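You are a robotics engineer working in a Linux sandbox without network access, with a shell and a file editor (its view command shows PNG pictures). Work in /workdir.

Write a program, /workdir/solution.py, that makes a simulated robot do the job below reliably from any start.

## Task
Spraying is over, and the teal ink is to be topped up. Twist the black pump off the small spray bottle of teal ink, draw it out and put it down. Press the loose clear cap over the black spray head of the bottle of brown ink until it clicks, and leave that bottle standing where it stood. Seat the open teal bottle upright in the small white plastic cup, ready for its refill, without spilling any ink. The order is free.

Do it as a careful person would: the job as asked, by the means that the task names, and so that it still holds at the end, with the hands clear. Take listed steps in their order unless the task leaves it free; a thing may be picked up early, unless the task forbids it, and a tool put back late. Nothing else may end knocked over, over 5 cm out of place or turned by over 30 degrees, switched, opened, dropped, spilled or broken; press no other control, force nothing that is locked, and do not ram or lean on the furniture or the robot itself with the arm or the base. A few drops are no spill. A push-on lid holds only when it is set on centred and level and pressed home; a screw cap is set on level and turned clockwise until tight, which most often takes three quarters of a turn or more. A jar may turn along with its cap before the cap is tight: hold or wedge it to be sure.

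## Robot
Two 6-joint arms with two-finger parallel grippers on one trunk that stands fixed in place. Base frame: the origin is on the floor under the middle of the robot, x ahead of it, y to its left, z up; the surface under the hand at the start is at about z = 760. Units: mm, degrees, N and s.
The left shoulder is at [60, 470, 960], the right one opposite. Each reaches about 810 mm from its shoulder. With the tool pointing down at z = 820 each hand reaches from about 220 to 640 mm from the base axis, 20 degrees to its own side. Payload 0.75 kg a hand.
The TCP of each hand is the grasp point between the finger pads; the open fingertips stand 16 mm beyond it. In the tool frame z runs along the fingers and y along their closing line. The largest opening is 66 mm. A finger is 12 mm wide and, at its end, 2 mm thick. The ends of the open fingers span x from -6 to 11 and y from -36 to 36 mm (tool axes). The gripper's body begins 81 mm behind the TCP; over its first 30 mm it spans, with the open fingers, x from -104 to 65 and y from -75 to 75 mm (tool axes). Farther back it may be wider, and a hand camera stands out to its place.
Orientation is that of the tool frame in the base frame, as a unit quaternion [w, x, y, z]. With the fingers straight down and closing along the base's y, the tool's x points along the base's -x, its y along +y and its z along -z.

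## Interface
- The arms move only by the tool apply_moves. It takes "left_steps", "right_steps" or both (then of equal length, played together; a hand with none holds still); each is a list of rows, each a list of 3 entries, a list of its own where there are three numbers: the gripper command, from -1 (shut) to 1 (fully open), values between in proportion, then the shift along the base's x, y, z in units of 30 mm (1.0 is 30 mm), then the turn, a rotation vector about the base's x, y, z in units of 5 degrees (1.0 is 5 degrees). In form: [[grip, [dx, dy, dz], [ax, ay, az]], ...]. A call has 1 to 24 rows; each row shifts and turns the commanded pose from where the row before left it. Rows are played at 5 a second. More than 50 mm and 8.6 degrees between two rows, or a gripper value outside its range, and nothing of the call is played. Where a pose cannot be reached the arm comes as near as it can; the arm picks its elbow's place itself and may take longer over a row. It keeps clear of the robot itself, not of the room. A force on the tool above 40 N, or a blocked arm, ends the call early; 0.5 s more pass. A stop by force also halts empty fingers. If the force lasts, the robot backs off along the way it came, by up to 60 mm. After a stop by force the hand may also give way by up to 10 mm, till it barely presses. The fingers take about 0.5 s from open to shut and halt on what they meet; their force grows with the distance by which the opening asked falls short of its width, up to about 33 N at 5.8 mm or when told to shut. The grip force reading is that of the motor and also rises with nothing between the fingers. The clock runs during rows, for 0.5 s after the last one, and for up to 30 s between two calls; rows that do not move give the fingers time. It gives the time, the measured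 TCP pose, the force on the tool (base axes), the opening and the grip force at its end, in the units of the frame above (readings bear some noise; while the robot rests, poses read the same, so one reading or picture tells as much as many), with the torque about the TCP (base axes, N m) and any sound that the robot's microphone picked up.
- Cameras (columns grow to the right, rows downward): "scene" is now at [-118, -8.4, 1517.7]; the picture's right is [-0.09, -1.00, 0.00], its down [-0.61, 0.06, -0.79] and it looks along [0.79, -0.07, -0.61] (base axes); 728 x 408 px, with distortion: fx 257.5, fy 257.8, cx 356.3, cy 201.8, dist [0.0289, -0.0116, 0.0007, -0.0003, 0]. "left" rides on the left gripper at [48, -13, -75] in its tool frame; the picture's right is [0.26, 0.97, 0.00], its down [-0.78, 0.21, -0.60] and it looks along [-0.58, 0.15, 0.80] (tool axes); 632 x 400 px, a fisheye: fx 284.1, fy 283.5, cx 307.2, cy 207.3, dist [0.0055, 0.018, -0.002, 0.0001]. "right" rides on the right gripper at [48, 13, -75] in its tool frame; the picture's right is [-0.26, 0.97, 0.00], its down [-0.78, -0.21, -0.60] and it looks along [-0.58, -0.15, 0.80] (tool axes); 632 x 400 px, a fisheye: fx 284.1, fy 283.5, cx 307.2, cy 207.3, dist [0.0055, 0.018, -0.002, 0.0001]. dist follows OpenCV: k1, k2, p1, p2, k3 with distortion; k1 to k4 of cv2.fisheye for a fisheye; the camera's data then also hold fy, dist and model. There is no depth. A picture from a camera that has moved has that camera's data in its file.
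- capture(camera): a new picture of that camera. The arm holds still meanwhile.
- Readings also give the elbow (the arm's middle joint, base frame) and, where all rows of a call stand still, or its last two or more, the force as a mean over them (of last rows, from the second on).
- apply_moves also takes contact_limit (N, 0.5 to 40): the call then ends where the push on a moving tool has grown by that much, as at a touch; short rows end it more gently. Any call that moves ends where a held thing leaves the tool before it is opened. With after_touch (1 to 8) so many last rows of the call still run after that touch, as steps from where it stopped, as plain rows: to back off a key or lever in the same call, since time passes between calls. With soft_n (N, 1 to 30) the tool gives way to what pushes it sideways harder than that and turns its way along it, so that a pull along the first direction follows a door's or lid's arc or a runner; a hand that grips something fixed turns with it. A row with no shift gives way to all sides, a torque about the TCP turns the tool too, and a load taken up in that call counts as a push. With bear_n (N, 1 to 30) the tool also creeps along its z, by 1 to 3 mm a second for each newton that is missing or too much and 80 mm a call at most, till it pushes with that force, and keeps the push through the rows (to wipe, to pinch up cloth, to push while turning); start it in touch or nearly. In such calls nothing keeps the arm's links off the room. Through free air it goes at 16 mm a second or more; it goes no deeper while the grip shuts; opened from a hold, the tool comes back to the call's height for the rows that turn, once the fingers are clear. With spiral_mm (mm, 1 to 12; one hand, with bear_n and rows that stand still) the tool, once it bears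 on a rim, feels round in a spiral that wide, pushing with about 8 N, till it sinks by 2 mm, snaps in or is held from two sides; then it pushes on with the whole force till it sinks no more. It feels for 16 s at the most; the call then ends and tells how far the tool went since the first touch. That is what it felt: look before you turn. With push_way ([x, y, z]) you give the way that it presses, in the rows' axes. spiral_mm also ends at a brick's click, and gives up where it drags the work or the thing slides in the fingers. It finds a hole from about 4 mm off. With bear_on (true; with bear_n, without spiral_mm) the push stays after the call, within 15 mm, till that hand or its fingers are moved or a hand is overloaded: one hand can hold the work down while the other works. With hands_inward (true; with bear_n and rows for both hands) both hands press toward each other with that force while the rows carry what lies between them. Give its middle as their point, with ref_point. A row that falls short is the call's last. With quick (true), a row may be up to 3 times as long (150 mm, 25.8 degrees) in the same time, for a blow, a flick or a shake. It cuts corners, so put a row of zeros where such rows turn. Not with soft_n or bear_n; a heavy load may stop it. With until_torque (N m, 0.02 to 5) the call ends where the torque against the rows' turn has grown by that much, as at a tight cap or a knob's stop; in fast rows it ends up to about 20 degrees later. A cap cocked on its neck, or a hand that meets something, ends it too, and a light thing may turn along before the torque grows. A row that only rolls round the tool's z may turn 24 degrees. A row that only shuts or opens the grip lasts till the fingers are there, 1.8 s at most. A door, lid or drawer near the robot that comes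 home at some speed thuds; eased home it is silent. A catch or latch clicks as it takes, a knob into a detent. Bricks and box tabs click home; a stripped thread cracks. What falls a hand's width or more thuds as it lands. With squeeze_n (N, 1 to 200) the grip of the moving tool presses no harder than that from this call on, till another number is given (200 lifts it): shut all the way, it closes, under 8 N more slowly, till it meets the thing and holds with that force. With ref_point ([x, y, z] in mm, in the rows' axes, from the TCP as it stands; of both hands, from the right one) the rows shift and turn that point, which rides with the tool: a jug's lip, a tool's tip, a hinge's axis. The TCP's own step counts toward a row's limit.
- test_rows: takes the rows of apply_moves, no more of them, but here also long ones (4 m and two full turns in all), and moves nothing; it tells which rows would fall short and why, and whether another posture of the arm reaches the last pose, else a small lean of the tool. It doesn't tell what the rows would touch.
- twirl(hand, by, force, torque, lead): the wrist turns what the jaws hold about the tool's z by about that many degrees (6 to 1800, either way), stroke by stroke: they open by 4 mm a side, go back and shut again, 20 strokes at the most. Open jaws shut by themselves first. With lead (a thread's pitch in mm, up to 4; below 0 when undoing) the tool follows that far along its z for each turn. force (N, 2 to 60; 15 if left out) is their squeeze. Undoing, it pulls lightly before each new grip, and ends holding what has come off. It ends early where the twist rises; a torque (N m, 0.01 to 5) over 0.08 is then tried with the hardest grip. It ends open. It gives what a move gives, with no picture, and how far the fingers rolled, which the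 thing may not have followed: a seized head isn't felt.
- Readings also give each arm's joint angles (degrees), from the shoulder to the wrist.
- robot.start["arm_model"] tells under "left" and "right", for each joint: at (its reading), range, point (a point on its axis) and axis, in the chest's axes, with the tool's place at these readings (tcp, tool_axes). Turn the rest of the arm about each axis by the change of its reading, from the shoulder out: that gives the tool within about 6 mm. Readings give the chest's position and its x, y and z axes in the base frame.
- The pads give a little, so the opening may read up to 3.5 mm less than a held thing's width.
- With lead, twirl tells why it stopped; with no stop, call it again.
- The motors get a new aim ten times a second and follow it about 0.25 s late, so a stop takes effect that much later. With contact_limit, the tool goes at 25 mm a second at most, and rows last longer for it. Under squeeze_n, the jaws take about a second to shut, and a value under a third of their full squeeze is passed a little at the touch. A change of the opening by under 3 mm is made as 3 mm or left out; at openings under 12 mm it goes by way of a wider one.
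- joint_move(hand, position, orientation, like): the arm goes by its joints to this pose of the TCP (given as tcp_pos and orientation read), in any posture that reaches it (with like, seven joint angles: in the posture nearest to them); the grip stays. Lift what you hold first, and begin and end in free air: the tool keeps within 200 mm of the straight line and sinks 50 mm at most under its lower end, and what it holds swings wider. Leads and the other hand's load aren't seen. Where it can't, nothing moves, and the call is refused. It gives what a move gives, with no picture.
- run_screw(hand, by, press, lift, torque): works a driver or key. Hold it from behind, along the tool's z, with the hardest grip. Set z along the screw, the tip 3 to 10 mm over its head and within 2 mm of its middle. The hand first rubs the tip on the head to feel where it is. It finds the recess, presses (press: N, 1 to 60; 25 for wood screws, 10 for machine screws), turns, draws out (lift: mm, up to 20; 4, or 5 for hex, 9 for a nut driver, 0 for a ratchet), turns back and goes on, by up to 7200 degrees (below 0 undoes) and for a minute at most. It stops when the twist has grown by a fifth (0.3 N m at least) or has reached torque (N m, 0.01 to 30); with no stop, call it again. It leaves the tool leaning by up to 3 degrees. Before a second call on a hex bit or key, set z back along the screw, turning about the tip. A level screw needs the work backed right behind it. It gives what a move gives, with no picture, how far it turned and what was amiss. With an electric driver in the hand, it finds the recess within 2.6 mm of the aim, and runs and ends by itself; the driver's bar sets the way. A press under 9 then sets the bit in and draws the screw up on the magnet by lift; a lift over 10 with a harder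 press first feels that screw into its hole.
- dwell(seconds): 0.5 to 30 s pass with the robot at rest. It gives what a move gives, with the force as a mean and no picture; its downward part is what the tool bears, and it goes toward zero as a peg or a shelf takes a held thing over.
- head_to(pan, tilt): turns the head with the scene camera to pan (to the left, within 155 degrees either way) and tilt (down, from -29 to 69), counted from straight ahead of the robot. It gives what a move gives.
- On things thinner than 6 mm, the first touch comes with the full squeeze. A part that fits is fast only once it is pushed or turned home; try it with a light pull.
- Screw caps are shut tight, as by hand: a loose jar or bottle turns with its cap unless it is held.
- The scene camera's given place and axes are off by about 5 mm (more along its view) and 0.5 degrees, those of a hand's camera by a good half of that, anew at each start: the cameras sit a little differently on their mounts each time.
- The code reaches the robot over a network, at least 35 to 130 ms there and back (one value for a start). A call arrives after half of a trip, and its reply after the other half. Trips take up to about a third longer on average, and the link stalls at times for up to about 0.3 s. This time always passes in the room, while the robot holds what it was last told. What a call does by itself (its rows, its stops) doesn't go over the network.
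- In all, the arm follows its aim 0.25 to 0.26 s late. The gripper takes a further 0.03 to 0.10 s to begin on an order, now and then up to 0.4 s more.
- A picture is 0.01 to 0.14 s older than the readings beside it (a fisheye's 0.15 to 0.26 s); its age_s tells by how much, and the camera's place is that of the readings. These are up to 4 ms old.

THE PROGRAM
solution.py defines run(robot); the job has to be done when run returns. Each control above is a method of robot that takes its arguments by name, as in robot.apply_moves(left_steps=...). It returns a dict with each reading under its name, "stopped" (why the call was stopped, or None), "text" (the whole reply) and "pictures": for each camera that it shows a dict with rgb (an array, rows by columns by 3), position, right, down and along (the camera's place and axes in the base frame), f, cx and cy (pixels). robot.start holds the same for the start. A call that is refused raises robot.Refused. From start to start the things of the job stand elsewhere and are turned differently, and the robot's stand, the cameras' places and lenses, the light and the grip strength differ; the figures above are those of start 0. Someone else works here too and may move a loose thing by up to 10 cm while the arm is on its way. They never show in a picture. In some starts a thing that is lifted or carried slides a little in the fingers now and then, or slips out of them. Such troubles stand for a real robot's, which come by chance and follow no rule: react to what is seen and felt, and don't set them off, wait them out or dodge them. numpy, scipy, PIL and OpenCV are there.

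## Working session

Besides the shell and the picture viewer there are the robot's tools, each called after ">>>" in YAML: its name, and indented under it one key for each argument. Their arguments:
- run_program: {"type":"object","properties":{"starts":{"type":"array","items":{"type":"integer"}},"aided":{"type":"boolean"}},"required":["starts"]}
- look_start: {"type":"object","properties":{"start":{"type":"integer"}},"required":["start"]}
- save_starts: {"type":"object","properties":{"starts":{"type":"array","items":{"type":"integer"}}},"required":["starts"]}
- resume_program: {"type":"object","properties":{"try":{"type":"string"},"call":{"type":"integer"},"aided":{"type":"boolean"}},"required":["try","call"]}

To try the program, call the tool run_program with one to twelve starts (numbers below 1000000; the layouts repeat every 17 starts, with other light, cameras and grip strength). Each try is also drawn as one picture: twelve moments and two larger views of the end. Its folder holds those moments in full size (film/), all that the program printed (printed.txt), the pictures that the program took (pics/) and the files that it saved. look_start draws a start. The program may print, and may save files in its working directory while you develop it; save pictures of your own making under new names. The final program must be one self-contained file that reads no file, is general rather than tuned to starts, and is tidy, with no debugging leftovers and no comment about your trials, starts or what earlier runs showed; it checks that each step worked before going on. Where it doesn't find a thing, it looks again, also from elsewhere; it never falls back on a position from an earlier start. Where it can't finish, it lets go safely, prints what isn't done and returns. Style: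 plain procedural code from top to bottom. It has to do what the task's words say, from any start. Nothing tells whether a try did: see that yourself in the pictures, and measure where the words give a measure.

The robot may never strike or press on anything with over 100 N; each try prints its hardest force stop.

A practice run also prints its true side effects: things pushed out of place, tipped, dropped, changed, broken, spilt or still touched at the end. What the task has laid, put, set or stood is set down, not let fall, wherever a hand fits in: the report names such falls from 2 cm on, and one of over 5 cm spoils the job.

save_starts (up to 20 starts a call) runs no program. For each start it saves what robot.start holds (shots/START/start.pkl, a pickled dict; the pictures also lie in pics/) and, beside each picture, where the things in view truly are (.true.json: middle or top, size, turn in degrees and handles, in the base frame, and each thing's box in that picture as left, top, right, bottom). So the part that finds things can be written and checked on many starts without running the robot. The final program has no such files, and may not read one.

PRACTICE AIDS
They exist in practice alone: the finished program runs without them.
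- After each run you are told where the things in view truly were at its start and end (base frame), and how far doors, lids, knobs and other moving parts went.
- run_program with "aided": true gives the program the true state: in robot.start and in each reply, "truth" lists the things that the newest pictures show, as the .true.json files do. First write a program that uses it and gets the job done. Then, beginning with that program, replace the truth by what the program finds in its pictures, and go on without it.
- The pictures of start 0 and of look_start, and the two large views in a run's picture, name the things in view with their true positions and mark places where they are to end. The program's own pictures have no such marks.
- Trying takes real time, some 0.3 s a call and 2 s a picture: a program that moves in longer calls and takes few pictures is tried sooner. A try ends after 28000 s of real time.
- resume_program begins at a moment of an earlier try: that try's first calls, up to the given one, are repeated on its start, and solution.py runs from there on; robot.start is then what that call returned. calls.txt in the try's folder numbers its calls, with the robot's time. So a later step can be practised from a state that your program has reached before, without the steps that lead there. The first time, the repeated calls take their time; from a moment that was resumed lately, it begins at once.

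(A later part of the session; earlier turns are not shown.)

```bash
cd /workdir && cat src/40_see.py src/45_bare.py src/50_plan.py
```

```text
# ---------------------------------------------------------------- seeing the things

def wall(low, high, radius, shade, top_radius=None, count=6):
    """Edge samples on both outlines of a round wall: height, radius, azimuth, kind, shade."""
    return [(z, r, side, 0, shade) for side in (-90, 90)
            for z, r in zip(np.linspace(low, high, count), np.linspace(radius, top_radius or radius, count))]


def arc(height, radius, first, last, shade, count=9):
    """Edge samples on a ring, with the azimuth counted from the camera's side."""
    return [(height, radius, azimuth, 1, shade) for azimuth in np.linspace(first, last, count)]


# Shade is 1 where the wall's inside or what is above a ring is the darker, -1 the reverse, 0 unknown.
BODY = arc(47.6, 15.2, -65, 65, 1) + arc(50, 15, -65, 65, -1) + arc(14.4, 15.2, -65, 65, -1) + wall(14, 48, 15.1, 0)
COLLAR = wall(66.5, 79.5, 13.6, 1, count=8) + arc(65.3, 13.4, -70, 70, 1, 11)
HEAD = wall(94, 103, 7, 1) + arc(104.5, 6.4, 110, 250, -1)
LABEL_FROM_ABOVE = arc(14.4, 15.2, -50, 50, -1, 7) + arc(47.6, 15.2, -50, 50, 1, 7)
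PUMP_FROM_ABOVE = (arc(65.3, 13.4, -50, 50, 1, 11) + arc(81, 12, -50, 50, -1, 11)
                   + arc(104.5, 6.8, 100, 260, -1, 11) + arc(111.5, 10.9, 130, 230, 0, 7))
SHAPES = {name: np.array(samples) for name, samples in {
    "brown": BODY + COLLAR + HEAD + wall(82, 87, 10.1, 1, count=3),
    "teal": BODY + COLLAR + HEAD + wall(84, 110, 11.3, 0, count=4) + arc(111.5, 10.7, 110, 250, 0, 6),
    "body": BODY + arc(11, 15, -65, 65, 0),
    "cap": wall(2, 29, 11.4, 0, count=12) + arc(0, 11.1, -75, 75, 0, 10) + arc(30.6, 11.1, 0, 345, 0, 24),
    "cup": wall(6, 52, 23.9, 0, 31.3, 8) + arc(55.8, 31.1, 0, 348, 0, 30) + arc(0.5, 23.2, -60, 60, 0, 6),
    "head": HEAD + arc(104.8, 6.8, 100, 260, -1, 11),
    "held cap": arc(0, 11.4, -65, 65, 0, 18) + arc(0, 10.6, 130, 230, 0, 6) + arc(31, 11.2, -50, 50, 0, 8)
    + arc(31, 11.3, 115, 245, 0, 18),
    "held teal": LABEL_FROM_ABOVE + PUMP_FROM_ABOVE,
    "held pump": PUMP_FROM_ABOVE,
}.items()}
# Scores that a thing has to reach in a search from afar, and in one close picture.
SURE = {"brown": 0.35, "teal": 0.35, "body": 0.35, "cap": 0.55, "cup": 0.5}
SURE_CLOSE = {"brown": 0.6, "teal": 0.6, "body": 0.55, "cap": 0.85, "cup": 0.9}
INK = {"brown": 1, "teal": -1, "body": -1}


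def view_mask(view):
    """1 where the picture shows the room, 0 where it shows the hand's own fingers or nothing."""
    if "mask" in view:
        return view["mask"]
    rows, columns = view["grey"].shape
    mask = np.zeros((rows, columns), np.uint8)
    mask[2:-2, 2:-2] = 1
    if view["camera"] != "scene":
        y, x = np.mgrid[:rows, :columns]
        mask[np.hypot(x - view["picture"]["cx"], y - view["picture"]["cy"]) > 305] = 0
        mount = mounted(*state["mount"][view["camera"]], state["camera_fix"][view["camera"]])
        for side in (-1, 1):
            pixels = project(view, finger_outline(view["opening"], side), mount)
            cv2.fillConvexPoly(mask, cv2.convexHull(np.round(pixels).astype(np.int32)), 0)
    view["mask"] = cv2.erode(mask, np.ones((3, 3))).astype(np.float32)
    return view["mask"]


def unmasked(view):
    """The view with the fingers' part of the picture kept, for looking at what lies between them."""
    return {key: view[key] for key in ("picture", "rgb", "place")} | {"mask": np.ones_like(view["grey"])}


def slopes(view, blur):
    """Gradients of the logarithmic picture: along columns and rows for each colour, and the mask."""
    if ("slopes", blur) not in view:
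        image = np.log(cv2.GaussianBlur(view["rgb"], (0, 0), blur) + 20)
        gradients = [cv2.Sobel(image, -1, dx, 1 - dx, ksize=1, scale=1.25 * blur) for dx in (1, 0)]
        view["slopes", blur] = [gradient * view_mask(view)[..., None] for gradient in gradients]
    return view["slopes", blur]


def edge_points(shape, feet, axes, eye):
    """Places and directions of a shape's edge samples, for many feet and axes, as seen from the eye."""
    height, radius, azimuth, ring, _ = shape.T
    away = eye - feet
    level = away - (away * axes).sum(-1, keepdims=True) * axes
    distance = np.linalg.norm(level, axis=-1, keepdims=True)
    front = unit(level)[:, None]
    across = np.cross(axes, unit(level))[:, None]
    grazing = np.sign(azimuth) * np.arccos(np.minimum(radius / distance, 1))
    angle = np.where(ring > 0, np.radians(azimuth), grazing)[..., None]
    outward = np.cos(angle) * front + np.sin(angle) * across
    points = feet[:, None] + height[:, None] * axes[:, None] + radius[:, None] * outward
    darker = np.where(ring[:, None] > 0, axes[:, None], -outward)
    along = np.where(ring[:, None] > 0, np.cos(angle) * across - np.sin(angle) * front, axes[:, None])
    return points, along, darker


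def edge_score(view, shape, feet, axes, blur):
    """How well the picture's edges fit the shape at each of these poses, and how much of it is in view."""
    points, along, darker = edge_points(shape, feet, np.broadcast_to(axes, feet.shape), view["place"][0])
    pixels = project(view, points)
    tangent = unit(project(view, points + 0.5 * along) - pixels)
    normal = tangent[..., ::-1] * [1, -1]
    normal *= np.sign(((project(view, points + 0.5 * darker) - pixels) * normal).sum(-1, keepdims=True))
    dx, dy = (sample(gradient, pixels) for gradient in slopes(view, blur))
    over = dx * normal[..., :1] + dy * normal[..., 1:]
    beside = dx * tangent[..., :1] + dy * tangent[..., 1:]
    size = np.linalg.norm(over, axis=-1)
    fit = np.where(shape[:, 4] == 0, size, -shape[:, 4] * over.sum(-1) / np.sqrt(3))
    softness = np.where(shape[:, 4] == 0, 0.04, 0.15)
    score = np.arcsinh(fit / softness) - np.arcsinh(np.linalg.norm(beside, axis=-1) / softness)
    return score.mean(-1), sample(view_mask(view), pixels).mean(-1)


def fit_shape(views, shape, foot, axis=UP, shifts=np.eye(3)[:2] * 4, leans=()):
    """Search round a pose, along the given shifts of the foot and leans of the axis, for the best fit."""
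    random = np.random.default_rng(0)
    ways = np.array([np.r_[way, 0, 0, 0] for way in shifts] + [np.r_[way] for way in leans])
    best, spread = np.zeros(len(ways)), np.eye(len(ways))
    for blur in (2.0, 2.0, 1.0, 1.0, 1.0, 1.0):
        tries = best + random.normal(size=(150 * len(ways), len(ways))) @ spread
        tries[0] = best
        poses = np.r_[foot, axis] + tries @ ways
        score = np.mean([edge_score(view, shape, poses[:, :3], unit(poses[:, 3:]), blur)[0] for view in views], 0)
        elite = tries[np.argsort(0.02 * (tries ** 2).sum(1) - score)[:12]]
        best = elite[0]
        spread = np.linalg.cholesky((elite - best).T @ (elite - best) / 8 + 0.04 * spread.T @ spread).T
    found = np.r_[foot, axis] + best @ ways
    return found[:3], unit(found[3:]), score.max()


def mean_score(views, shape, feet, blur):
    """The edge score of standing places over the views that show them; near views count for more."""
    total, weights = np.zeros(len(feet)), np.zeros(len(feet))
    for view in views:
        near = 1 / (1 + (np.linalg.norm(feet - view["place"][0], axis=1) / 380) ** 4)
        seen = (sample(view_mask(view), project(view, feet + shape[:, 0].mean() * UP)) > 0.5) & (near > 0.08)
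        if seen.any():
            score, shown = edge_score(view, shape, feet[seen], UP, blur)
            total[seen] += near[seen] * score
            weights[seen] += near[seen] * shown
    return total / (weights + 0.1 * len(views) ** 0.8)


def ink_tint(views, foot):
    """Above 0 where the ink and the label's rings are brown, below 0 where they are teal."""
    tints = []
    for view in views:
        points = edge_points(np.array(arc(6, 15, -40, 40, 0) + arc(48.8, 15.1, -40, 40, 0)), foot[None], UP[None],
                             view["place"][0])[0][0]
        pixels = project(view, points)
        colours = sample(view["rgb"] / np.median(view["rgb"][::4, ::4], (0, 1)), pixels)
        tints += [(red - green) / (red + green + 0.1) for red, green, _ in colours[sample(view_mask(view), pixels) > 0.99]]
    return np.mean(tints) if tints else 0.0


def search(name, views, centre, half):
    """Where a thing stands within a square of the table, or None."""
    shape = SHAPES[name]
    step = 4.0 if half > 200 else 2.5
    grid = table_grid(centre, half, step)
    reach = np.min([np.linalg.norm((grid - SHOULDER[hand])[..., :2], axis=-1) for hand in HANDS], 0)
    inside = (reach < 790) & (grid[..., 0] > PLATFORM_FRONT)
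    for other, foot in state["things"].items():
        if other != name and other in SHAPES:
            inside &= np.linalg.norm(grid - foot, axis=-1) > 20
    scores = np.full(inside.shape, -1.0, np.float32)
    scores[inside] = mean_score(views, shape[::len(shape) // 14], grid[inside], 1.5)
    peaks = inside & (scores >= cv2.dilate(scores, np.ones((5, 5))))
    places = grid[peaks][np.argsort(-scores[peaks])[:40], None] + table_grid((0, 0), 0.75 * step, step / 4, 0).reshape(-1, 3)
    scores = mean_score(views, shape, places.reshape(-1, 3), 1.0).reshape(len(places), -1)
    for best in np.argsort(-scores.max(1)):
        foot, score = places[best, scores[best].argmax()], scores[best].max()
        DEBUG2("search", name, foot, score, ink_tint(views, foot) if name in INK else "", "next", np.sort(scores.max(1))[::-1][:4])
        if score < SURE[name]:
            break
        if name not in INK or INK[name] * ink_tint(views, foot) > 0:
            return foot
    return None


def hidden(view, points, name):
    """Which points of the table a standing thing hides from a view."""
    (radius, height), foot, eye = BULK[name], state["things"][name], view["place"][0]
    ray = (points - eye)[..., :2]
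    part = np.clip(ray @ (foot - eye)[:2] / (ray ** 2).sum(-1), 1 - height / (eye[2] - TABLE), 1)
    return np.linalg.norm(eye[:2] + part[..., None] * ray - foot[:2], axis=-1) < radius + 8


def map_table(views, centre):
    """For a grid on the table, the distance to the nearest edge, print or thing that is not of the job."""
    step = 3.0
    grid = table_grid(centre, 480, step)
    nearest = np.min([np.linalg.norm(grid - foot, axis=-1) - BULK[name][0] for name, foot in state["things"].items()], 0)
    odd, seen = np.zeros(nearest.shape), np.zeros(nearest.shape)
    for view in views:
        pixels = project(view, grid)
        shown = (sample(view_mask(view), pixels) > 0.99) & (unit(grid - view["place"][0])[..., 2] < -0.4)
        shown &= ~np.any([hidden(view, grid, name) for name in state["things"]], 0)
        if (shown & (nearest < 70)).sum() < 300:
            continue
        colour = np.log(sample(cv2.GaussianBlur(view["rgb"], (0, 0), 1.2), pixels) + 15)
        slope = np.linalg.norm(np.gradient(colour.mean(2)), axis=0)
        colour -= np.median(colour[shown & (nearest < 70)], 0)
        odd += shown & ((np.ptp(colour, axis=2) > 0.13) | (np.abs(colour.mean(2)) > 0.5) | (slope > 0.03))
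        seen += shown
    taken = ((seen < 2) | (odd >= 0.5 * seen)) & (nearest > 25) | (grid[..., 0] < PLATFORM_FRONT)
    labels = cv2.connectedComponents(taken.astype(np.uint8))[1]
    taken &= np.bincount(labels.ravel())[labels] * step ** 2 > 250
    labels = cv2.connectedComponents((~taken).astype(np.uint8), connectivity=4)[1]
    bare = np.pad(labels == np.bincount(labels[nearest < 25]).argmax(), 1)
    state["table"] = grid, step * cv2.distanceTransform(bare.astype(np.uint8), cv2.DIST_L2, 5)[1:-1, 1:-1]


def free_spots(room):
    """Points of the bare table with this much room round them, each with the room that it has."""
    spots, rooms = (values[::7, ::7] for values in state["table"])
    for name, foot in state["things"].items():
        rooms = np.minimum(rooms, np.linalg.norm(spots - foot, axis=-1) - BULK[name][0])
    return list(zip(spots[rooms >= room], rooms[rooms >= room]))
# ---------------------------------------------------------------- postures

def finger_outline(width, side):
    """Points on one finger in the tool frame, with the fingers this far apart."""
    return np.array([(x, side * (width / 2 + thickness), 16 - back) for back in range(0, 97, 16)
                     for x in (-6 - 0.12 * back, 9 + 0.1 * back) for thickness in (0, 2.5 + 0.4 * back)])


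def hand_outline(width):
    """Points on the whole gripper in its tool frame."""
    points = list(finger_outline(width, -1)) + list(finger_outline(width, 1))
    points += itertools.product((-22, 22), (-75, -50, -25, 0, 25, 50, 75), (-81, -111))
    points += itertools.product((-111, -87, -63, -40), (-22, 0, 22), (-95, -134))
    points += itertools.product((44, 65), (-30, 0, 30), (-68, -100))
    points += itertools.product((-35, 35), (-35, 35), (-150, -200))
    return np.array(points, float)


def clearance(points, skip=()):
    """Least distance of these points from the platform and the standing things."""
    gaps = [np.maximum(points[:, 0] - PLATFORM_FRONT, points[:, 2] - PLATFORM_TOP)]
    for name, foot in state["things"].items():
        if name not in skip:
            radius, height = BULK[name]
            gaps.append(np.maximum(np.linalg.norm((points - foot)[:, :2], axis=1) - radius,
                                   points[:, 2] - foot[2] - height))
    return np.min(gaps)


def posture(hand, position, axes):
    """Motor angles for a pose and their cost, which grows near full stretch and a straight wrist."""
    wrist = position - WRIST_TO_TCP * axes[:, 2]
    stretch = np.linalg.norm(wrist - SHOULDER[hand])
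    if not 170 < stretch < 592:
        return None, np.inf
    q = np.array([-SIDE[hand] * bearing(hand, wrist), 15, 90, 0, 70, 0])
    for _ in range(12):
        now, now_axes, jacobian = forward(hand, q + state["offset"][hand])
        arm = jacobian[:3, :3] + np.cross(WRIST_TO_TCP * now_axes[:, 2], jacobian[3:, :3].T).T
        q[:3] += np.clip(np.degrees(np.linalg.solve(arm, wrist - now + WRIST_TO_TCP * now_axes[:, 2])), -20, 20)
    q[3:] = -state["offset"][hand][3:] + [0, 90, 0]
    _, bent_axes, jacobian = forward(hand, q + state["offset"][hand])
    forearm, down = jacobian[3:, 3], bent_axes[:, 2]
    q[3] += np.degrees(np.arctan2(np.cross(forearm, down) @ axes[:, 2], down @ axes[:, 2]))
    q[4] += angle_between(jacobian[:3, 4] * -1, axes[:, 2]) - 90
    _, now_axes, jacobian = forward(hand, q + state["offset"][hand])
    q[5] += turn_between(now_axes, axes) @ jacobian[3:, 5]
    q = inverse(hand, position, axes, q)
    limits = state["model"][hand]["range"]
    if q is None or np.any(q < limits[:, 0] + 6) or np.any(q > limits[:, 1] - 6):
        return None, np.inf
    return q, max(0, stretch - 535, 260 - stretch) ** 2 / 120 + max(0, 22 - q[4]) ** 2 / 6 + max(0, abs(q[3]) - 60) / 4


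def approach_cost(hand, position, axes, width, skip, rise):
    """Cost of coming straight down on a point with these tool axes."""
    points = position + hand_outline(width) @ axes.T
    gap = clearance(points, skip)
    if gap < 4 or points[:, 2].min() < TABLE + 1:
        return np.inf
    ways = (np.zeros(3), rise * UP, -60 * axes[:, 2])
    return max(0, 25 - gap) ** 2 / 8 + max(posture(hand, position + way, axes)[1] for way in ways)


def plan(hand, stops, width, skip, tilts):
    """The cheapest (cost, tilt, swing) that serves all stops, each given as (position, rise above it)."""
    best = (1e3, 0, 0)
    for tilt in tilts:
        for swing in (0, 20, -20, 40, -40, 60, -60, 90, -90):
            cost = 0.6 * abs(tilt) + abs(swing) / 15
            for position, rise in stops:
                if cost < best[0]:
                    axes = tool_axes(bearing(hand, position) + swing, tilt)
                    cost += approach_cost(hand, position, axes, width, skip, rise)
            best = min(best, (cost, tilt, swing))
    return best
```

```bash
cd /workdir && cat src/55_moves.py src/60_take.py src/70_job.py
```

```text
# ---------------------------------------------------------------- moving among the things

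def high_point(hand, position, axes):
    """A pose that the arm can take well above this one, drawn in toward the shoulder if need be."""
    inward = unit((SHOULDER[hand] - position) * [1, 1, 0])
    height = max(position[2], TABLE + (220 if hand in state["held"] else 195))
    options = []
    for way in range(0, 200, 20):
        point = np.r_[(position + way * inward)[:2], height]
        q, cost = posture(hand, point, axes)
        options.append((cost + way / 8, way, point, q))
    cost, _, point, q = min(options)
    if q is None:
        raise Failure("the %s hand cannot get above %s" % (hand, np.round(position)))
    return point, q


def rise(hand):
    position, axes = pose(hand)
    if position[2] < TABLE + 190:
        point = high_point(hand, position, axes)[0]
        if position[2] < TABLE + 130 and np.linalg.norm((point - position)[:2]) > 10:
            move(hand, np.r_[position[:2], TABLE + 140], axes, step=30)
        move(hand, point, axes, step=30)


def reach_over(hand, position, axes):
    """Bring the hand over the things and down to a pose."""
    rise(hand)
    point, q = high_point(hand, position, axes)
    travel(hand, q)
    if position[2] < TABLE + 130 and np.linalg.norm((point - position)[:2]) > 10:
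        move(hand, np.r_[position[:2], TABLE + 140], axes, step=30)
    move(hand, position, axes, step=30)


def clear_away(hand):
    rise(hand)
    park(hand)


def heading(hand, point, swing):
    """The level direction in which a hand faces at a point."""
    yaw = np.radians(bearing(hand, point) + swing)
    return np.array([np.cos(yaw), np.sin(yaw), 0.0])


def stance(hand, point, grip):
    """Tool axes at a point for a grip, which is a tilt and a swing."""
    return tool_axes(bearing(hand, point) + grip[1], grip[0])


def facing(hand):
    return unit(np.cross(pose(hand)[1][:, 1], UP))


# ---------------------------------------------------------------- finding the things again

def look_over(hand, centre):
    """Pictures of the table round a point, from five places above it, with the hand leaning as it does."""
    rise(hand)
    way = heading(hand, centre, 0)
    axes = turn(np.degrees(np.cross(facing(hand), way))) @ pose(hand)[1]
    views = []
    for ahead, aside in ((-20, 0), (-80, 70), (-80, -70), (20, -70), (20, 70)):
        point = centre + ahead * way + aside * np.cross(UP, way) - 190 * axes[:, 2]
        move(hand, high_point(hand, point, axes)[0], axes, step=25)
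        views.append(look(hand))
    return views


def seek(hand, name, around):
    """Search for a thing round a point, and then farther off."""
    for shift in ((0, 0, 0), (0, 170, 0), (0, -170, 0), (-120, 0, 0), (120, 0, 0)):
        centre = around * [1, 1, 0] + TABLE * UP + shift
        if 280 < np.linalg.norm((centre - SHOULDER[hand])[:2]) < 800:
            foot = search(name, look_over(hand, centre), centre, 160)
            if foot is not None:
                DEBUG("found again", name, foot); TT(name)
                state["things"][name] = foot
                return
    raise Failure("the %s is nowhere to be seen" % name)


def locate(hand, name):
    """Measure a standing thing from where the hand is, and return the view. If it has gone, seek it."""
    last = state["things"][name]
    view = look(hand)
    foot, _, score = fit_shape([view], SHAPES[name], last)
    DEBUG2("locate", name, foot, foot - last, round(score, 2)); TT(name)
    if score < SURE_CLOSE[name] * (0.7 if np.linalg.norm(foot - last) < 3 else 1.0):
        seek(hand, name, last)
        raise Failure("the %s was not where it had been seen" % name)
    state["things"][name] = foot
    return view


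# ---------------------------------------------------------------- taking and putting

def holds(hand):
    """The name of what a hand holds, or None."""
    if hand in state["held"] and opening(hand) < 14:
        held = state["held"].pop(hand)
        print("The %s has slipped out of the %s hand." % (held["name"], hand))
        state["things"][held["name"]] = pose(hand)[0] * [1, 1, 0] + TABLE * UP
    return state["held"][hand]["name"] if hand in state["held"] else None


def held_place(hand):
    """Foot and axis of what a hand holds."""
    position, axes = pose(hand)
    return position + axes @ state["held"][hand]["foot"], unit(axes @ state["held"][hand]["axis"])


def holding_pose(hand, foot, way, axis=UP):
    """The tool's pose that gives the held thing this foot and axis, with the hand facing this way."""
    held = state["held"][hand]
    own = unit(held["axis"])
    side = unit(np.cross(axis, way))
    axes = np.column_stack([np.cross(side, axis), side, axis]) @ np.array([np.cross([0, 1, 0], own), [0, 1, 0], own])
    return foot - axes @ held["foot"], axes


def carry(hand, foot, way=None, axis=UP, step=15.0, within=None):
    move(hand, *holding_pose(hand, foot, facing(hand) if way is None else way, axis), step, within)


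def creep(hand, foot, slack=0.3):
    """Lower the held thing to a place, or till it touches lightly, keeping it right over that place.

    Only the two shoulder joints and the wrist's bend move, so that the elbow's friction cannot lead it
    astray. A touch shows as the shoulder's command leading by slack more than on the first, free stretch.
    """
    top, free_lead = held_place(hand)[0][2], -np.inf
    for _ in range(70):
        q, now = angles(hand), held_place(hand)[0]
        position, _, jacobian = forward(hand, q + state["offset"][hand])
        lever = np.radians(jacobian[:3] + np.cross(jacobian[3:].T, now - position).T)
        miss, lead, change = foot - now, state["command"][hand][1] - q[1], np.zeros(6)
        DEBUG2("   creep", np.round(miss, 1), "lead %.2f free %.2f model %.2f" % (lead, free_lead, friction(hand, q)[1, 1]), state["reply"][hand + "_contact_force"][2])
        if top - now[2] < 7:
            free_lead = min(max(free_lead, lead), friction(hand, q)[1, 1] + 0.5)
        if miss[2] > -1 or lead > free_lead + slack:
            return
        if np.linalg.norm(miss[:2]) < (0.8 if lead <= free_lead else 2.0):
            change[1] = CREEP_FORCE * -jacobian[2, 1] / 1000 / STIFFNESS[1]
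        change[[0, 4]] = np.linalg.solve(lever[:2, [0, 4]], 0.6 * miss[:2] - lever[:2, 1] * change[1])
        before = state["command"][hand] - q
        nudge(hand, change)
        DEBUG2("   step", *["%.3f" % v for v in np.r_[before, change, state["command"][hand] - q, angles(hand) - q]])


def look_at_held(hand, view=None):
    """Measure how the held thing has slid or turned between the fingers. Returns how far it has sunk."""
    view = view or look(hand)
    name = holds(hand)
    if name is None:
        raise Failure("the %s hand is empty" % hand)
    shape = SHAPES.get("held " + name, SHAPES["body"])
    if name != "body":
        view = unmasked(view)
    held, (position, axes), (foot, axis) = state["held"][hand], pose(hand), held_place(hand)
    slides = np.arange(-18 if name == "cap" else -30, 2.1, 0.5)
    scores = edge_score(view, shape, foot + np.outer(slides, axis), axis, 1.5)[0]
    slide = slides[np.argmax(scores + 0.25 * (np.abs(slides) <= 2))]
    fits = [(foot + (slide if abs(slide) > 2 else 0) * axis, axis, scores.max())]
    if name != "cap":
        across = np.cross(axes[:, 1], axis)
        pivot = np.radians(1.0) * np.r_[np.cross(axes[:, 1], foot - position), across]
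        for start, spread in ((fits[0][0], 1.2), (foot, 3.0), (foot, 6.0)):
            if len(fits) == 1 or max(fit[2] for fit in fits) < 1.0:
                fits.append(fit_shape([view], shape, start, axis, [spread * axis, spread * across, 0.7 * axes[:, 1]],
                                      [spread * pivot]))
    found, found_axis, score = max(fits[-3:], key=lambda fit: fit[2])
    DEBUG2("held", name, "slid %.1f across %.1f turned %.1f" % ((found - foot) @ axis, (found - foot) @ np.cross(axes[:, 1], axis), angle_between(axis, found_axis)), round(score, 2), len(fits), found, opening(hand), "tool", axes.T @ (found - position)); TT(name)
    if score > 0.65:
        held.update(foot=axes.T @ (found - position), axis=axes.T @ found_axis, sunk=held["sunk"] + (foot - found) @ axis)
    return held["sunk"]


def clamp(hand, name, foot, squeeze=25, axis=UP):
    """Shut the fingers on a thing and note how it lies in them."""
    reached = set_grip(hand, 0, squeeze)
    show(hand)
    if abs(reached - WIDTH[name]) > 2.7:
        set_grip(hand, GRASP_OPENING)
        raise Failure("the %s hand has shut to %.0f mm, not on the %s" % (hand, reached, name))
    position, axes = pose(hand)
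    state["held"][hand] = {"name": name, "foot": axes.T @ (foot - position) * [1, 0, 1],
                           "axis": axes.T @ axis * [1, 0, 1], "sunk": 0.0}
    state["things"].pop(name, None)


def let_go(hand, width):
    relax(hand)
    state["held"].pop(hand, None)
    set_grip(hand, width)


def withdraw(hand, top):
    """Go straight up till the fingertips are above this height."""
    position, axes = pose(hand)
    move(hand, np.r_[position[:2], max(position[2], top + 24)], axes, step=10)


def hover(hand, grasp, axes):
    """Bring the open hand to where its camera shows the place of a grasp well."""
    point = grasp - (60 + angle_between(axes[:, 2], -UP)) * axes[:, 2]
    set_grip(hand, GRASP_OPENING)
    reach_over(hand, np.r_[point[:2], max(point[2], TABLE + 140)], axes)


def take(hand, name, grip):
    """Grasp a standing thing from above."""
    things, above = state["things"], GRASP[name] * UP
    axes = stance(hand, things[name], grip)
    if np.linalg.norm(things[name] + above - pose(hand)[0]) > 35:
        hover(hand, things[name] + above, axes)
    locate(hand, name)
    move(hand, things[name] + above, axes, step=10, within=1.0)
    locate(hand, name)
    if np.linalg.norm(things[name] + above - pose(hand)[0]) > 1.5:
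        move(hand, things[name] + above, axes, within=0.8)
    clamp(hand, name, things[name])


def put_down(hand, foot, width):
    """Lower the held thing at this place till it stands, and open to a width."""
    if np.linalg.norm(held_place(hand)[0] - foot) > 16:
        carry(hand, foot + 10 * UP, step=10, within=2.0)
    creep(hand, foot - 25 * UP)
    show(hand); DEBUG2("put", held_place(hand)[0] - foot)
    name = holds(hand)
    let_go(hand, width)
    if name:
        state["things"][name] = foot


def pick_up(hand, name, grip):
    """Take a standing thing and lift it a little; if it slips, set it down and take it afresh."""
    for _ in range(4):
        take(hand, name, grip)
        foot = held_place(hand)[0]
        carry(hand, foot + 12 * UP, step=6)
        if look_at_held(hand) < 7:
            return
        print("The %s has slid in the fingers; taking it afresh." % name)
        put_down(hand, foot, GRASP_OPENING)
    raise Failure("the %s keeps slipping" % name)


def carry_over(hand, foot, way):
    """Carry the held thing upright over the other things, till it hangs above this place."""
    start = held_place(hand)[0]
    height = max(start[2], foot[2], TABLE + 25)
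    if clearance(np.linspace(np.r_[start[:2], height], np.r_[foot[:2], height], 20)) < 35:
        height = max(height, TABLE + 135)
    if start[2] < height - 2:
        carry(hand, np.r_[start[:2], height])
        look_at_held(hand)
    carry(hand, np.r_[foot[:2], height], way)
    look_at_held(hand)


def stand_on(hand, spot, way):
    """Stand the held thing on a spot of the table and check that it stands."""
    name = holds(hand)
    carry_over(hand, spot, way)
    put_down(hand, spot, GRASP_OPENING)
    withdraw(hand, TABLE + BULK[name][1])
    locate(hand, name)


def stand_aside(hand):
    """Stand the held thing on a free spot near by."""
    foot, best = held_place(hand)[0], (np.inf,)
    for cost, *spot in sorted((np.linalg.norm(spot - foot) / 10 + max(0, 70 - room), *spot) for spot, room in free_spots(30)):
        if cost < best[0]:
            aim = holding_pose(hand, np.array(spot), heading(hand, spot, 0))
            best = min(best, (cost + approach_cost(hand, *aim, GRASP_OPENING, (), 130), *spot))
    if best[0] == np.inf:
        raise Failure("there is no free spot for the %s" % holds(hand))
    stand_on(hand, np.array(best[1:]), heading(hand, best[1:], 0))


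def free_hands():
    """Get both hands empty and out of the way."""
    leave_meeting()
    for hand in sorted(HANDS, key=lambda hand: pose(hand)[0][2]):
        if holds(hand):
            stand_aside(hand)
        if pose(hand)[0][2] < TABLE + 190:
            set_grip(hand, max(opening(hand), 36))
        clear_away(hand)


# ---------------------------------------------------------------- the cap

def side_view(hand, name, swing):
    """A close picture of a standing thing from well aside of the way the hand will face."""
    foot = state["things"][name]
    options = []
    for tilt, aside in itertools.product((25, 35, 45, 55), (70, -70, 50, -50, 35, -35, 20, -20)):
        axes = stance(hand, foot, (tilt, swing + aside))
        point = foot + BULK[name][1] * UP - 62 * axes[:, 2]
        cost = approach_cost(hand, point, axes, FULL_OPENING, (), 30) - abs(aside) / 2
        options.append((cost, len(options), point, axes))
    set_grip(hand, FULL_OPENING)
    reach_over(hand, *min(options)[2:])
    return locate(hand, name)


def aim_at_head(hand, aside):
    """Where the held cap has to come down, from a picture that shows it together with the spray head."""
    things, view = state["things"], locate(hand, "brown")
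    look_at_held(hand, view)
    things["brown"] = fit_shape([view, aside], SHAPES["brown"], things["brown"], shifts=2 * np.eye(3))[0]
    DEBUG2("both", things["brown"])
    foot, axis = held_place(hand)
    head = fit_shape([view], SHAPES["head"], things["brown"], shifts=[facing(hand)])[0]
    seen = fit_shape([unmasked(view)], SHAPES["held cap"], foot, axis, shifts=[facing(hand)])[0]
    DEBUG2("aim", head - things["brown"], seen - foot)
    return head - (seen - foot) / 2


def set_cap_on(hand, grip):
    """Lower the cap over the spray head, without pressing that, and leave it on the pump's seat."""
    aside = side_view(hand, "brown", grip[1])
    pick_up(hand, "cap", grip)
    aim = state["things"]["brown"]
    way = heading(hand, aim, grip[1])
    leaning = unit(UP - np.tan(np.radians(2.5)) * way)
    carry_over(hand, aim + 130 * UP, way)
    for shift in (0.0, 1.0, -1.0):
        for height, within in ((126, None), (116, 1.5)):
            carry(hand, aim + height * UP, way, leaning, within=within)
            aim = aim_at_head(hand, aside) + shift * way
        creep(hand, aim + (HEAD_TOP - 6) * UP, 0.12)
        look_at_held(hand)
        DEBUG("over", held_place(hand)[0] - aim); TT("cap", "brown")
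        if held_place(hand)[0][2] < aim[2] + HEAD_TOP - 3.5:
            creep(hand, aim + (SEAT_TOP - 5) * UP)
            DEBUG2("set", held_place(hand)[0] - aim, held_place(hand)[1]); TT("cap", "brown")
            let_go(hand, 36)
            state["cap loose"] = hand, grip
            return withdraw(hand, aim[2] + 119)
    raise Failure("the cap does not go over the spray head")


def press_cap(hand):
    """Press on the cap's top with the shut fingertips, harder and harder, till it snaps home."""
    top = state["things"]["brown"] + 115 * UP
    axes = pose(hand)[1]
    tip = axes @ (FINGERTIP * [1, 0, 1])
    look(hand); TT("cap", "brown")
    set_grip(hand, 0, 10)
    move(hand, top + 7 * UP - tip, axes, step=5, within=1.0)
    state["heard"] = ""
    follow(hand, line(hand, top - tip, axes, 3), force=2)
    for force in (8, 13, 18, 23, 28, 32):
        if "snap" in state["heard"]:
            break
        q = inverse(hand, np.r_[(top - tip)[:2], pose(hand)[0][2]], axes, angles(hand))
        follow(hand, [q, q], force); DEBUG2("press", force, pose(hand)[0] + tip - top, state["reply"][hand + "_contact_force"])
    relax(hand)
    withdraw(hand, top[2] + 10)
    set_grip(hand, FULL_OPENING)
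    if "snap" not in state["heard"]:
        raise Failure("the cap has not clicked")
    del state["cap loose"]
    locate(hand, "brown"); TT("cap")


def take_cap_back(hand, grip):
    """Lift a cap that has not gone home off the bottle and stand it on the table."""
    things, above = state["things"], (SEAT_TOP + GRASP["cap"]) * UP
    axes = stance(hand, things["brown"], grip)
    hover(hand, things["brown"] + above, axes)
    locate(hand, "brown")
    move(hand, things["brown"] + above, axes, step=8, within=1.0)
    clamp(hand, "cap", things["brown"] + SEAT_TOP * UP)
    del state["cap loose"]
    carry(hand, things["brown"] + 135 * UP, step=5)
    stand_aside(hand)


def cap_brown_bottle():
    things = state["things"]
    free_hands()
    if "cap loose" in state:
        take_cap_back(*state["cap loose"])
        free_hands()
    if "cap" in things:
        stops = [(things["cap"] + GRASP["cap"] * UP, 120), (things["brown"] + (SEAT_TOP + GRASP["cap"]) * UP, 30)]
        cost, *grip, hand = min(plan(hand, stops, GRASP_OPENING, ("cap", "brown"), range(0, 56, 5)) + (hand,) for hand in HANDS)
        DEBUG2("plan", cost, grip, hand)
        set_cap_on(hand, grip)
        press_cap(hand)
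```

```bash
cd /workdir && cat src/80_teal.py src/90_run.py; cat dev/ed.py; ls runs dev
```

```text
# ---------------------------------------------------------------- the teal bottle

def upright_plan(foot):
    """Cost and grip for the left hand to take the teal bottle with its fingers straight down."""
    return plan("left", [(foot + GRASP["teal"] * UP, 60)], GRASP_OPENING, ("teal",), [0])


def bring_near():
    """Stand the teal bottle where the left hand can take it from straight above."""
    foot, above = state["things"]["teal"], GRASP["teal"] * UP
    spots = [(np.linalg.norm(spot - foot) / 20 + max(0, 80 - room) / 3, tuple(spot)) for spot, room in free_spots(35)
             if 300 < np.linalg.norm((spot - SHOULDER["left"])[:2]) < 540]
    options = []
    for cost, spot in sorted(spots)[:12]:
        spot = np.array(spot)
        cost += 2 * upright_plan(spot)[0]
        for hand in HANDS:
            extra, *grip = plan(hand, [(foot + above, 30), (spot + above, 30)], GRASP_OPENING, ("teal",), range(0, 51, 10))
            options.append((cost + extra, len(options), hand, grip, spot))
    if not options:
        raise Failure("there is no free spot for the teal bottle")
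    cost, _, hand, grip, spot = min(options)
    DEBUG2("relay", cost, hand, grip, spot)
    pick_up(hand, "teal", grip)
    stand_on(hand, spot, heading(hand, spot, grip[1]))
    clear_away(hand)


def meeting_place():
    """Where the two hands can hold the bottle together: its foot, and the right hand's axes."""
    options = []
    for foot in itertools.product((300, 340, 380), (60, 100, 140), (910, 940, 1000)):
        foot = np.array(foot, float)
        axes, upright = tool_axes(bearing("right", foot) + 25, 90, 180), stance("left", foot, (0, 0))
        cost = sum(posture("left", foot + (GRASP["teal"] + rise) * UP, upright)[1] for rise in (0, DRAW))
        for back in (0, 70):
            point = foot + SIDE_GRASP * UP - back * axes[:, 2]
            gap = clearance(point + hand_outline(FULL_OPENING) @ axes.T)
            cost += posture("right", point, axes)[1] + max(0, 30 - gap) ** 2 / 8
        options.append((cost, len(options), foot, axes))
    DEBUG2("meeting", min(options)[:3])
    return min(options)[2:]


def leave_meeting():
    """Open the right hand and draw it back from the place where the hands meet."""
    if "meeting" in state:
        foot, axes = state["meeting"]
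        let_go("right", FULL_OPENING)
        move("right", foot + SIDE_GRASP * UP - 70 * axes[:, 2], axes, step=10)
        move("right", foot + (SIDE_GRASP + 60) * UP - 110 * axes[:, 2], axes)
        del state["meeting"]
        park("right")


def sight_body(hand, foot, axis, spread):
    """Measure foot and axis of the teal bottle, held by the other hand, from this one."""
    view, leans = look(hand), [np.radians(1.5) * np.r_[-30 * way, way] for way in np.eye(3)[:2]]
    for wider in (1, 2, 3):
        *found, score = fit_shape([view], SHAPES["body"], foot, axis, wider * spread * np.eye(3), leans)
        DEBUG2(hand, "sees", found[0], found[0] - foot, found[1], score)
        if score > 0.8:
            return found
    raise Failure("the %s hand does not see the teal bottle" % hand)


def hold_between():
    """Lift the teal bottle by its collar with the left hand and take its body with the right."""
    free_hands()
    if upright_plan(state["things"]["teal"])[0] > 12:
        bring_near()
    pick_up("left", "teal", upright_plan(state["things"]["teal"])[1:])
    foot, axes = meeting_place()
    carry_over("left", foot, heading("left", foot, 0))
    carry("left", foot, heading("left", foot, 0), within=1.5)
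    look_at_held("left")
    foot, axis = held_place("left")
    set_grip("right", FULL_OPENING)
    travel("right", posture("right", foot + (SIDE_GRASP + 60) * UP - 110 * axes[:, 2], axes)[0])
    state["meeting"] = foot, axes
    for back, spread in ((70, 6), (35, 3), (SIDE_DEPTH + 6, 2), (SIDE_DEPTH, 1.5)):
        move("right", foot + SIDE_GRASP * axis - back * axes[:, 2], axes, step=12, within=2.0 if back > 30 else 1.0)
        foot, axis = sight_body("right", foot, axis, spread)
        axes = turn(np.degrees(np.cross(axes[:, 0], axis) @ axes[:, 2]) * axes[:, 2]) @ axes
    clamp("right", "body", foot, axis=axis)
    look_at_held("right")
    (left_foot, left_axis), (foot, axis) = held_place("left"), held_place("right")
    state["between arms"] = left_foot - foot + GRASP["teal"] * (left_axis - axis)
    DEBUG2("gap", state["between arms"])


def offered():
    """Foot and axis of the bottle in the right hand, as the left arm has to aim at it."""
    foot, axis = held_place("right")
    return foot + state["between arms"], axis


def roll(hand, goal, pull=None):
    """Turn the last joint alone; with a pull, the hand draws upward with that force meanwhile."""
    q = angles(hand)
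    back, ahead = friction(hand, q)
    command = q + (back + ahead) / 2
    if pull is not None:
        command[1] = q[1] + back[1]
        command += forward(hand, q)[2][2] / 1000 * pull / STIFFNESS
    play(hand, [np.r_[command[:5], angle] for angle in np.linspace(q[5], goal, int(abs(goal - q[5]) / 8) + 3)[1:]])


def undo_stroke():
    """Take the collar afresh and turn it two thirds of a turn. Returns how far a light pull then lifts it."""
    look_at_held("right")
    let_go("left", 38)
    foot, axis = offered()
    if np.linalg.norm(foot + GRASP["teal"] * axis - pose("left")[0]) > 4:
        move("left", foot + GRASP["teal"] * axis, step=8, within=1.0)
    roll("left", -120)
    clamp("left", "teal", foot, axis=axis)
    apart = pose("left")[0][2] - pose("right")[0][2]
    roll("left", 120, 2)
    roll("left", 120, 6)
    DEBUG2("stroke", pose("left")[0][2] - pose("right")[0][2] - apart); TT("teal", "pump"); show("left"); show("right")
    return pose("left")[0][2] - pose("right")[0][2] - apart


def twist_off():
    """Undo the collar stroke by stroke, till a light pull lifts it, and draw the pump out."""
    if holds("left") != "pump":
        if not any(undo_stroke() > 5.5 for _ in range(4)):
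            set_grip("right", 0)
            raise Failure("the pump has not come loose")
        state["held"]["left"]["name"] = "pump"
    foot = offered()[0]
    for _ in range(3):
        missing = foot[2] + DRAW - held_place("left")[0][2]
        if missing > 8:
            move("left", pose("left")[0] + missing * UP, step=6)
            look_at_held("left")
    look_at_held("right"); TT("teal", "pump")


def beside(point, axes):
    """A pose of the left hand, swung round its shoulder to the side away from the right hand."""
    swing = turn([0, 0, 20])
    return SHOULDER["left"] + swing @ (point - SHOULDER["left"]), swing @ axes


def pump_spot(height):
    """A free spot for the pump, and the tool's pose there, that the left arm reaches clear of the right."""
    position, axes = pose("right")
    others = np.vstack([position + hand_outline(30) @ axes.T, position + 20 * axes[:, 2]])
    options = []
    for (spot, room), swing in itertools.product(free_spots(40), (0, 30, -30, 60, -60, 90, -90)):
        axes = stance("left", spot, (50, swing))
        point = spot - 25 * heading("left", spot, swing) + 21 * UP
        wrist = point - WRIST_TO_TCP * axes[:, 2]
        if bearing("left", wrist) > bearing("left", position) + 15 and np.linalg.norm(wrist - SHOULDER["left"]) < 590:
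            points = point + hand_outline(45) @ axes.T
            apart = np.linalg.norm((points[:, None] - others)[..., :2], axis=-1).min()
            cost = max(0, 85 - room) / 2 + max(0, 100 - apart) ** 2 / 60 + abs(swing) / 15
            if apart > 40:
                options.append((cost, len(options), spot, point, axes))
    best = (np.inf,)
    for cost, *option in sorted(options):
        if cost < best[0]:
            best = min(best, (cost + approach_cost("left", *option[2:], 45, (), height - TABLE - 21), *option))
    if best[0] == np.inf:
        raise Failure("there is no free spot for the pump")
    DEBUG2("pump spot", best[0], len(options), best[2], best[4][:, 2])
    return best[2:]


def lay_pump_down():
    """Lean the pump over, set the end of its tube on the table and lower the collar after it."""
    if holds("left"):
        height = offered()[0][2] + 160
        spot, point, axes = pump_spot(height)
        position = pose("left")[0]
        if position[2] < height:
            move("left", np.r_[position[:2], height])
        elif np.linalg.norm((position - offered()[0])[:2]) < 60:
            move("left", *beside(*pose("left")))
        travel("left", posture("left", np.r_[point[:2], height], axes)[0])
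        move("left", point + 60 * UP, axes)
        move("left", point + (30 + 0.6 * look_at_held("left")) * UP, axes, step=8)
        set_grip("left", 0, 8)
        move("left", point, axes, step=4); show("left")
        let_go("left", 45)
        state["things"]["pump"] = spot
    move("left", np.r_[pose("left")[0][:2], offered()[0][2] + 160])
    look("left"); TT("pump")


def cup_plan(stops=()):
    """Cost and grip for the left hand to stand the open bottle in the cup."""
    stops = [(state["things"]["cup"] + (CUP_FLOOR + GRASP["body"]) * UP, 90), *stops]
    return plan("left", stops, 38, ("cup", "body"), range(0, 36, 5))


def take_over():
    """Pass the open bottle from the right hand to the left, which takes it by its shoulder."""
    if holds("right"):
        look_at_held("right")
        foot, axis = offered()
        grasp = foot + GRASP["body"] * axis
        axes = turn(np.degrees(np.cross(UP, axis))) @ stance("left", grasp, (cup_plan()[1], 0))
        let_go("left", GRASP_OPENING)
        if np.linalg.norm((pose("left")[0] - grasp)[:2]) > 30:
            travel("left", posture("left", *beside(grasp + 90 * UP, axes))[0])
        move("left", grasp + 80 * UP, axes)
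        move("left", grasp + 25 * UP, axes, step=8, within=1.5)
        move("left", grasp, axes, step=8, within=0.8)
        clamp("left", "body", foot, axis=axis)
    leave_meeting()
    look_at_held("left"); TT("teal")


def seat_in_cup():
    """Stand the open bottle in the cup; if the grip does not suit the cup's place, by way of the table."""
    things = state["things"]
    if holds("left"):
        ways = [heading("left", things["cup"], swing) for swing in (0, 20, -20, 40, -40, 60, -60, 90, -90)]
        costs = [approach_cost("left", *holding_pose("left", things["cup"] + CUP_FLOOR * UP, way), 38, ("cup",), 90)
                 for way in ways]
        DEBUG2("cup costs", np.array(costs))
        if min(costs) > 40:
            stand_aside("left")
        way = ways[np.argmin(costs + 0.3 * np.arange(len(ways)))]
    if not holds("left") and "body" in things:
        grip = cup_plan([(things["body"] + GRASP["body"] * UP, 60)])[1:]
        pick_up("left", "body", grip)
        way = heading("left", things["cup"], grip[1])
    if holds("left"):
        carry_over("left", things["cup"] + 80 * UP, way)
        for height, within in ((80, 1.5), (40, 1.0)):
            carry("left", things["cup"] + height * UP, way, step=10, within=within)
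            look_at_held("left", locate("left", "cup"))
        put_down("left", things["cup"] + CUP_FLOOR * UP + 1.5 * way, 33.5)
        things.pop("body", None)
        withdraw("left", TABLE + 85)
        set_grip("left", FULL_OPENING)
    view = locate("left", "cup")
    foot, _, score = fit_shape([view], SHAPES["body"], things["cup"] + CUP_FLOOR * UP)
    DEBUG("seated", foot - things["cup"], score); TT("teal", "cup")
    if score < 0.45 or np.linalg.norm(foot - things["cup"]) > 12:
        raise Failure("the teal bottle is not seen standing in the cup")


# ---------------------------------------------------------------- the job

def look_round():
    """Calibrate the arms and cameras, find the things and map the free table."""
    centre, mat = work_centre()
    views = survey(centre)
    calibrate(views, (centre + mat) / 2)
    names = ("brown", "teal", "cup", "cap")
    for name in names:
        foot = search(name, views[1:], centre, 420)
        if foot is not None:
            state["things"][name] = foot
    for name in names:
        if name not in state["things"]:
            hand = min(HANDS, key=lambda hand: np.linalg.norm(centre - SHOULDER[hand]) - 100 * SIDE[hand])
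            reach_over(hand, centre + 220 * UP, stance(hand, centre, (15, 0)))
            seek(hand, name, centre)
            clear_away(hand)
    map_table(views[1:], centre)


STEPS = [(look_round, "finding the things"),
         (cap_brown_bottle, "capping the brown bottle"),
         (hold_between, "taking hold of the teal bottle"),
         (twist_off, "twisting the pump off"),
         (lay_pump_down, "laying the pump down"),
         (take_over, "passing the open bottle to the left hand"),
         (seat_in_cup, "seating the teal bottle in the cup")]


def attempt(step, tries):
    """Do a step, and again after a mishap. Returns whether it worked."""
    for _ in range(tries):
        try:
            step()
            return True
        except (Failure, state["robot"].Refused) as trouble:
            print("Trouble: %s." % trouble); DEBUG2("TROUBLE", trouble); TT("teal", "brown", "cap", "cup", "pump")
    return False


def run(robot, first=0):
    if not first: begin(robot)
    done = first
    while done < len(STEPS) and attempt(STEPS[done][0], 5):
        done += 1
        checkpoint(str(done))
    if holds("right") == "body":
        attempt(take_over, 2)
    if holds("right") != "body" and "work_bearing" in state:
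        attempt(free_hands, 2)
    if done < len(STEPS):
        print("Not done: %s." % ", ".join(words for _, words in STEPS[done:]))
    else:
        print("The job is done.")
def sub(f,a,b):
    f='/workdir/src/'+f; s=open(f).read(); assert s.count(a)==1,(f,a,s.count(a)); open(f,'w').write(s.replace(a,b))
def fn(f,name,new):
    """replace a top-level function"""
    import re
    f='/workdir/src/'+f; s=open(f).read(); a=s.index('def %s('%name); m=re.search(r'\n\n\n(?=\S)|\n*\Z',s[a:])
    open(f,'w').write(s[:a]+new.strip('\n')+s[a+m.start():])
dev:
a1.py
a2.py
a3.py
ba.py
bare.py
base.py
cal2.py
calls.py
capb.py
capb2.py
capb3.npy
capb3.py
cape.py
capv.py
capz.py
e1.py
e2.py
e3.py
e4.py
e5.py
e6.py
ed.py
edges.py
fit1.py
fitkin.py
fp.py
geo.py
held1.py
held2.py
held3.py
held4.py
icp.py
icp2.py
last.py
layouts.py
lib.py
mat.py
off.py
ov.py
r.py
rb.py
rel.py
rv.py
sheet.py
side.py
sol_026.py
steps.py
stiff.py
t1.py
tap.py
tips.py
tplan.py
v1.py
v2.py
wide.py

runs:
002_start0
003_start0
003_start8
004_start2
005_start0
005_start3
005_start5
005_start6
006_start2
007_start0
007_start3
008_start0
008_start9
009_start0
010_start0
011_start0
012_start0
013_start0
014_start0
015_start0
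016_start0
017_start0
018_start0
019_start0
020_start0
021_start0
022_start1
023_start12
023_start3
023_start5
023_start6
024_start22
024_start29
024_start3
024_start6
025_start10
025_start22
025_start6
025_start7
026_start11
026_start2
026_start39
026_start4
026_start8
026_start9
```

```bash
cd /workdir/dev && cat capb3.py | head -70; cat cape.py
```

```text
from off import *
import re
G=load(); S=G['SHAPES']; UP=G['UP']
ROWS=[]
for r in sys.argv[1:]:
    L,views,truth=restore(G,'/workdir/runs/'+r); lines=open('/workdir/runs/%s/fine.txt'%r).read().split('\n')
    for k,l in enumerate(lines):
        m=re.match(r'\[\d+ #(\d+)\] (both|locate cap) \[([^\]]*)\]',l)
        if not m: continue
        v=[v for v in views if v['i']==int(m[1])-1][0]; b=np.array(m[3].split(),float); h=v['camera']
        p,a=G['true_pose'](h,v['q']); way=G['unit'](np.cross(a[:,1],UP)); side=np.cross(UP,way); W=np.array([way,side,UP])
        T=v['truth']; tb=np.array(T['brown ink mister']['centre'])-37*UP; tc=np.array(T['brown ink mister clear overcap']['centre'])-15.5*UP
        if m[2]=='locate cap':
            if np.linalg.norm(p-b)>40: continue
            cax=a.T@UP*[1,0,1]
            f3,_,s=G['fit_shape']([v],S['cap'],b,shifts=2*np.eye(3))
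            continue
        c=np.array(re.search(r'\d \[([^\]]*)\] [\d.]+',[x for x in lines[:k] if 'held cap' in x][-1])[1].split(),float)
        vv={key:v[key] for key in ('picture','rgb','place')}|{'mask':np.ones_like(v['grey'])}
        ax=a@cax; tc=tc+15.5*(UP-ax)
        cf,_,s=G['fit_shape']([vv],S['held cap'],c,ax,shifts=[1.5*way,1*side])
        top=np.array(G['arc'](104.8,6.8,100,260,-1,15)+G['wall'](95,103,7,1,count=4))
        hf,_,s2=G['fit_shape']([v],top,b,shifts=[1.5*way,1*side])
        b0=G['fit_shape']([v],S['brown'],np.r_[b[:2],760],shifts=2*np.eye(3)[:2])[0]
        h0=G['fit_shape']([v],S['head'],b0,shifts=[way])[0]; h1=G['fit_shape']([v],S['head'],b,shifts=[way])[0]
        cf=G['fit_shape']([vv],S['held cap'],c,ax,shifts=[way])[0]
        b3=G['fit_shape']([v],S['brown'],b0,shifts=2*np.eye(3))[0]
        e=lambda x:way@(x-tb-c+tc)
        ROWS.append([int(r[:3]),int(r[9:]),G['angle_between'](a[:,2],-UP),e(b),e(h1),e(b0),e(h0),way@(cf-c),b[2]-760,side@(b-tb-c+tc),side@(b0-tb-c+tc),e(b3),b3[2]-760])
R=np.array(ROWS); np.save('capb3.npy',R)
import sys,pickle,re,numpy as np
np.set_printoptions(precision=1,suppress=True)
for run in sys.argv[1:]:
    L=pickle.load(open('/workdir/runs/%s/log.pkl'%run,'rb')); rows=[]
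    for l in open('/workdir/runs/%s/fine.txt'%run):
        m=re.match(r'\[\d+ #(\d+)\]\s+creep \[([^\]]*)\]',l)
        if m:
            i=int(m[1])-1; miss=np.array(m[2].split(),float)
            while 'left_tcp_pos' not in L[i][2]: i-=1
            T={t['name']:t for t in L[i][2].get('truth') or [] if 'centre' in t}
            c=T.get('brown ink mister clear overcap'); b=T.get('brown ink mister')
            if c and b and c['centre'][2]>880: rows.append((i,np.array(c['centre'][:2])-b['centre'][:2]+miss[:2],c['centre'][2],c['tilt']))
    groups=[]
    for r in rows:
        if not groups or r[0]-groups[-1][-1][0]>10: groups.append([])
        groups[-1].append(r)
    for g in groups: print(run,g[0][0],len(g),'true minus believed',np.mean([r[1] for r in g],0),'tilt',g[-1][3])
```

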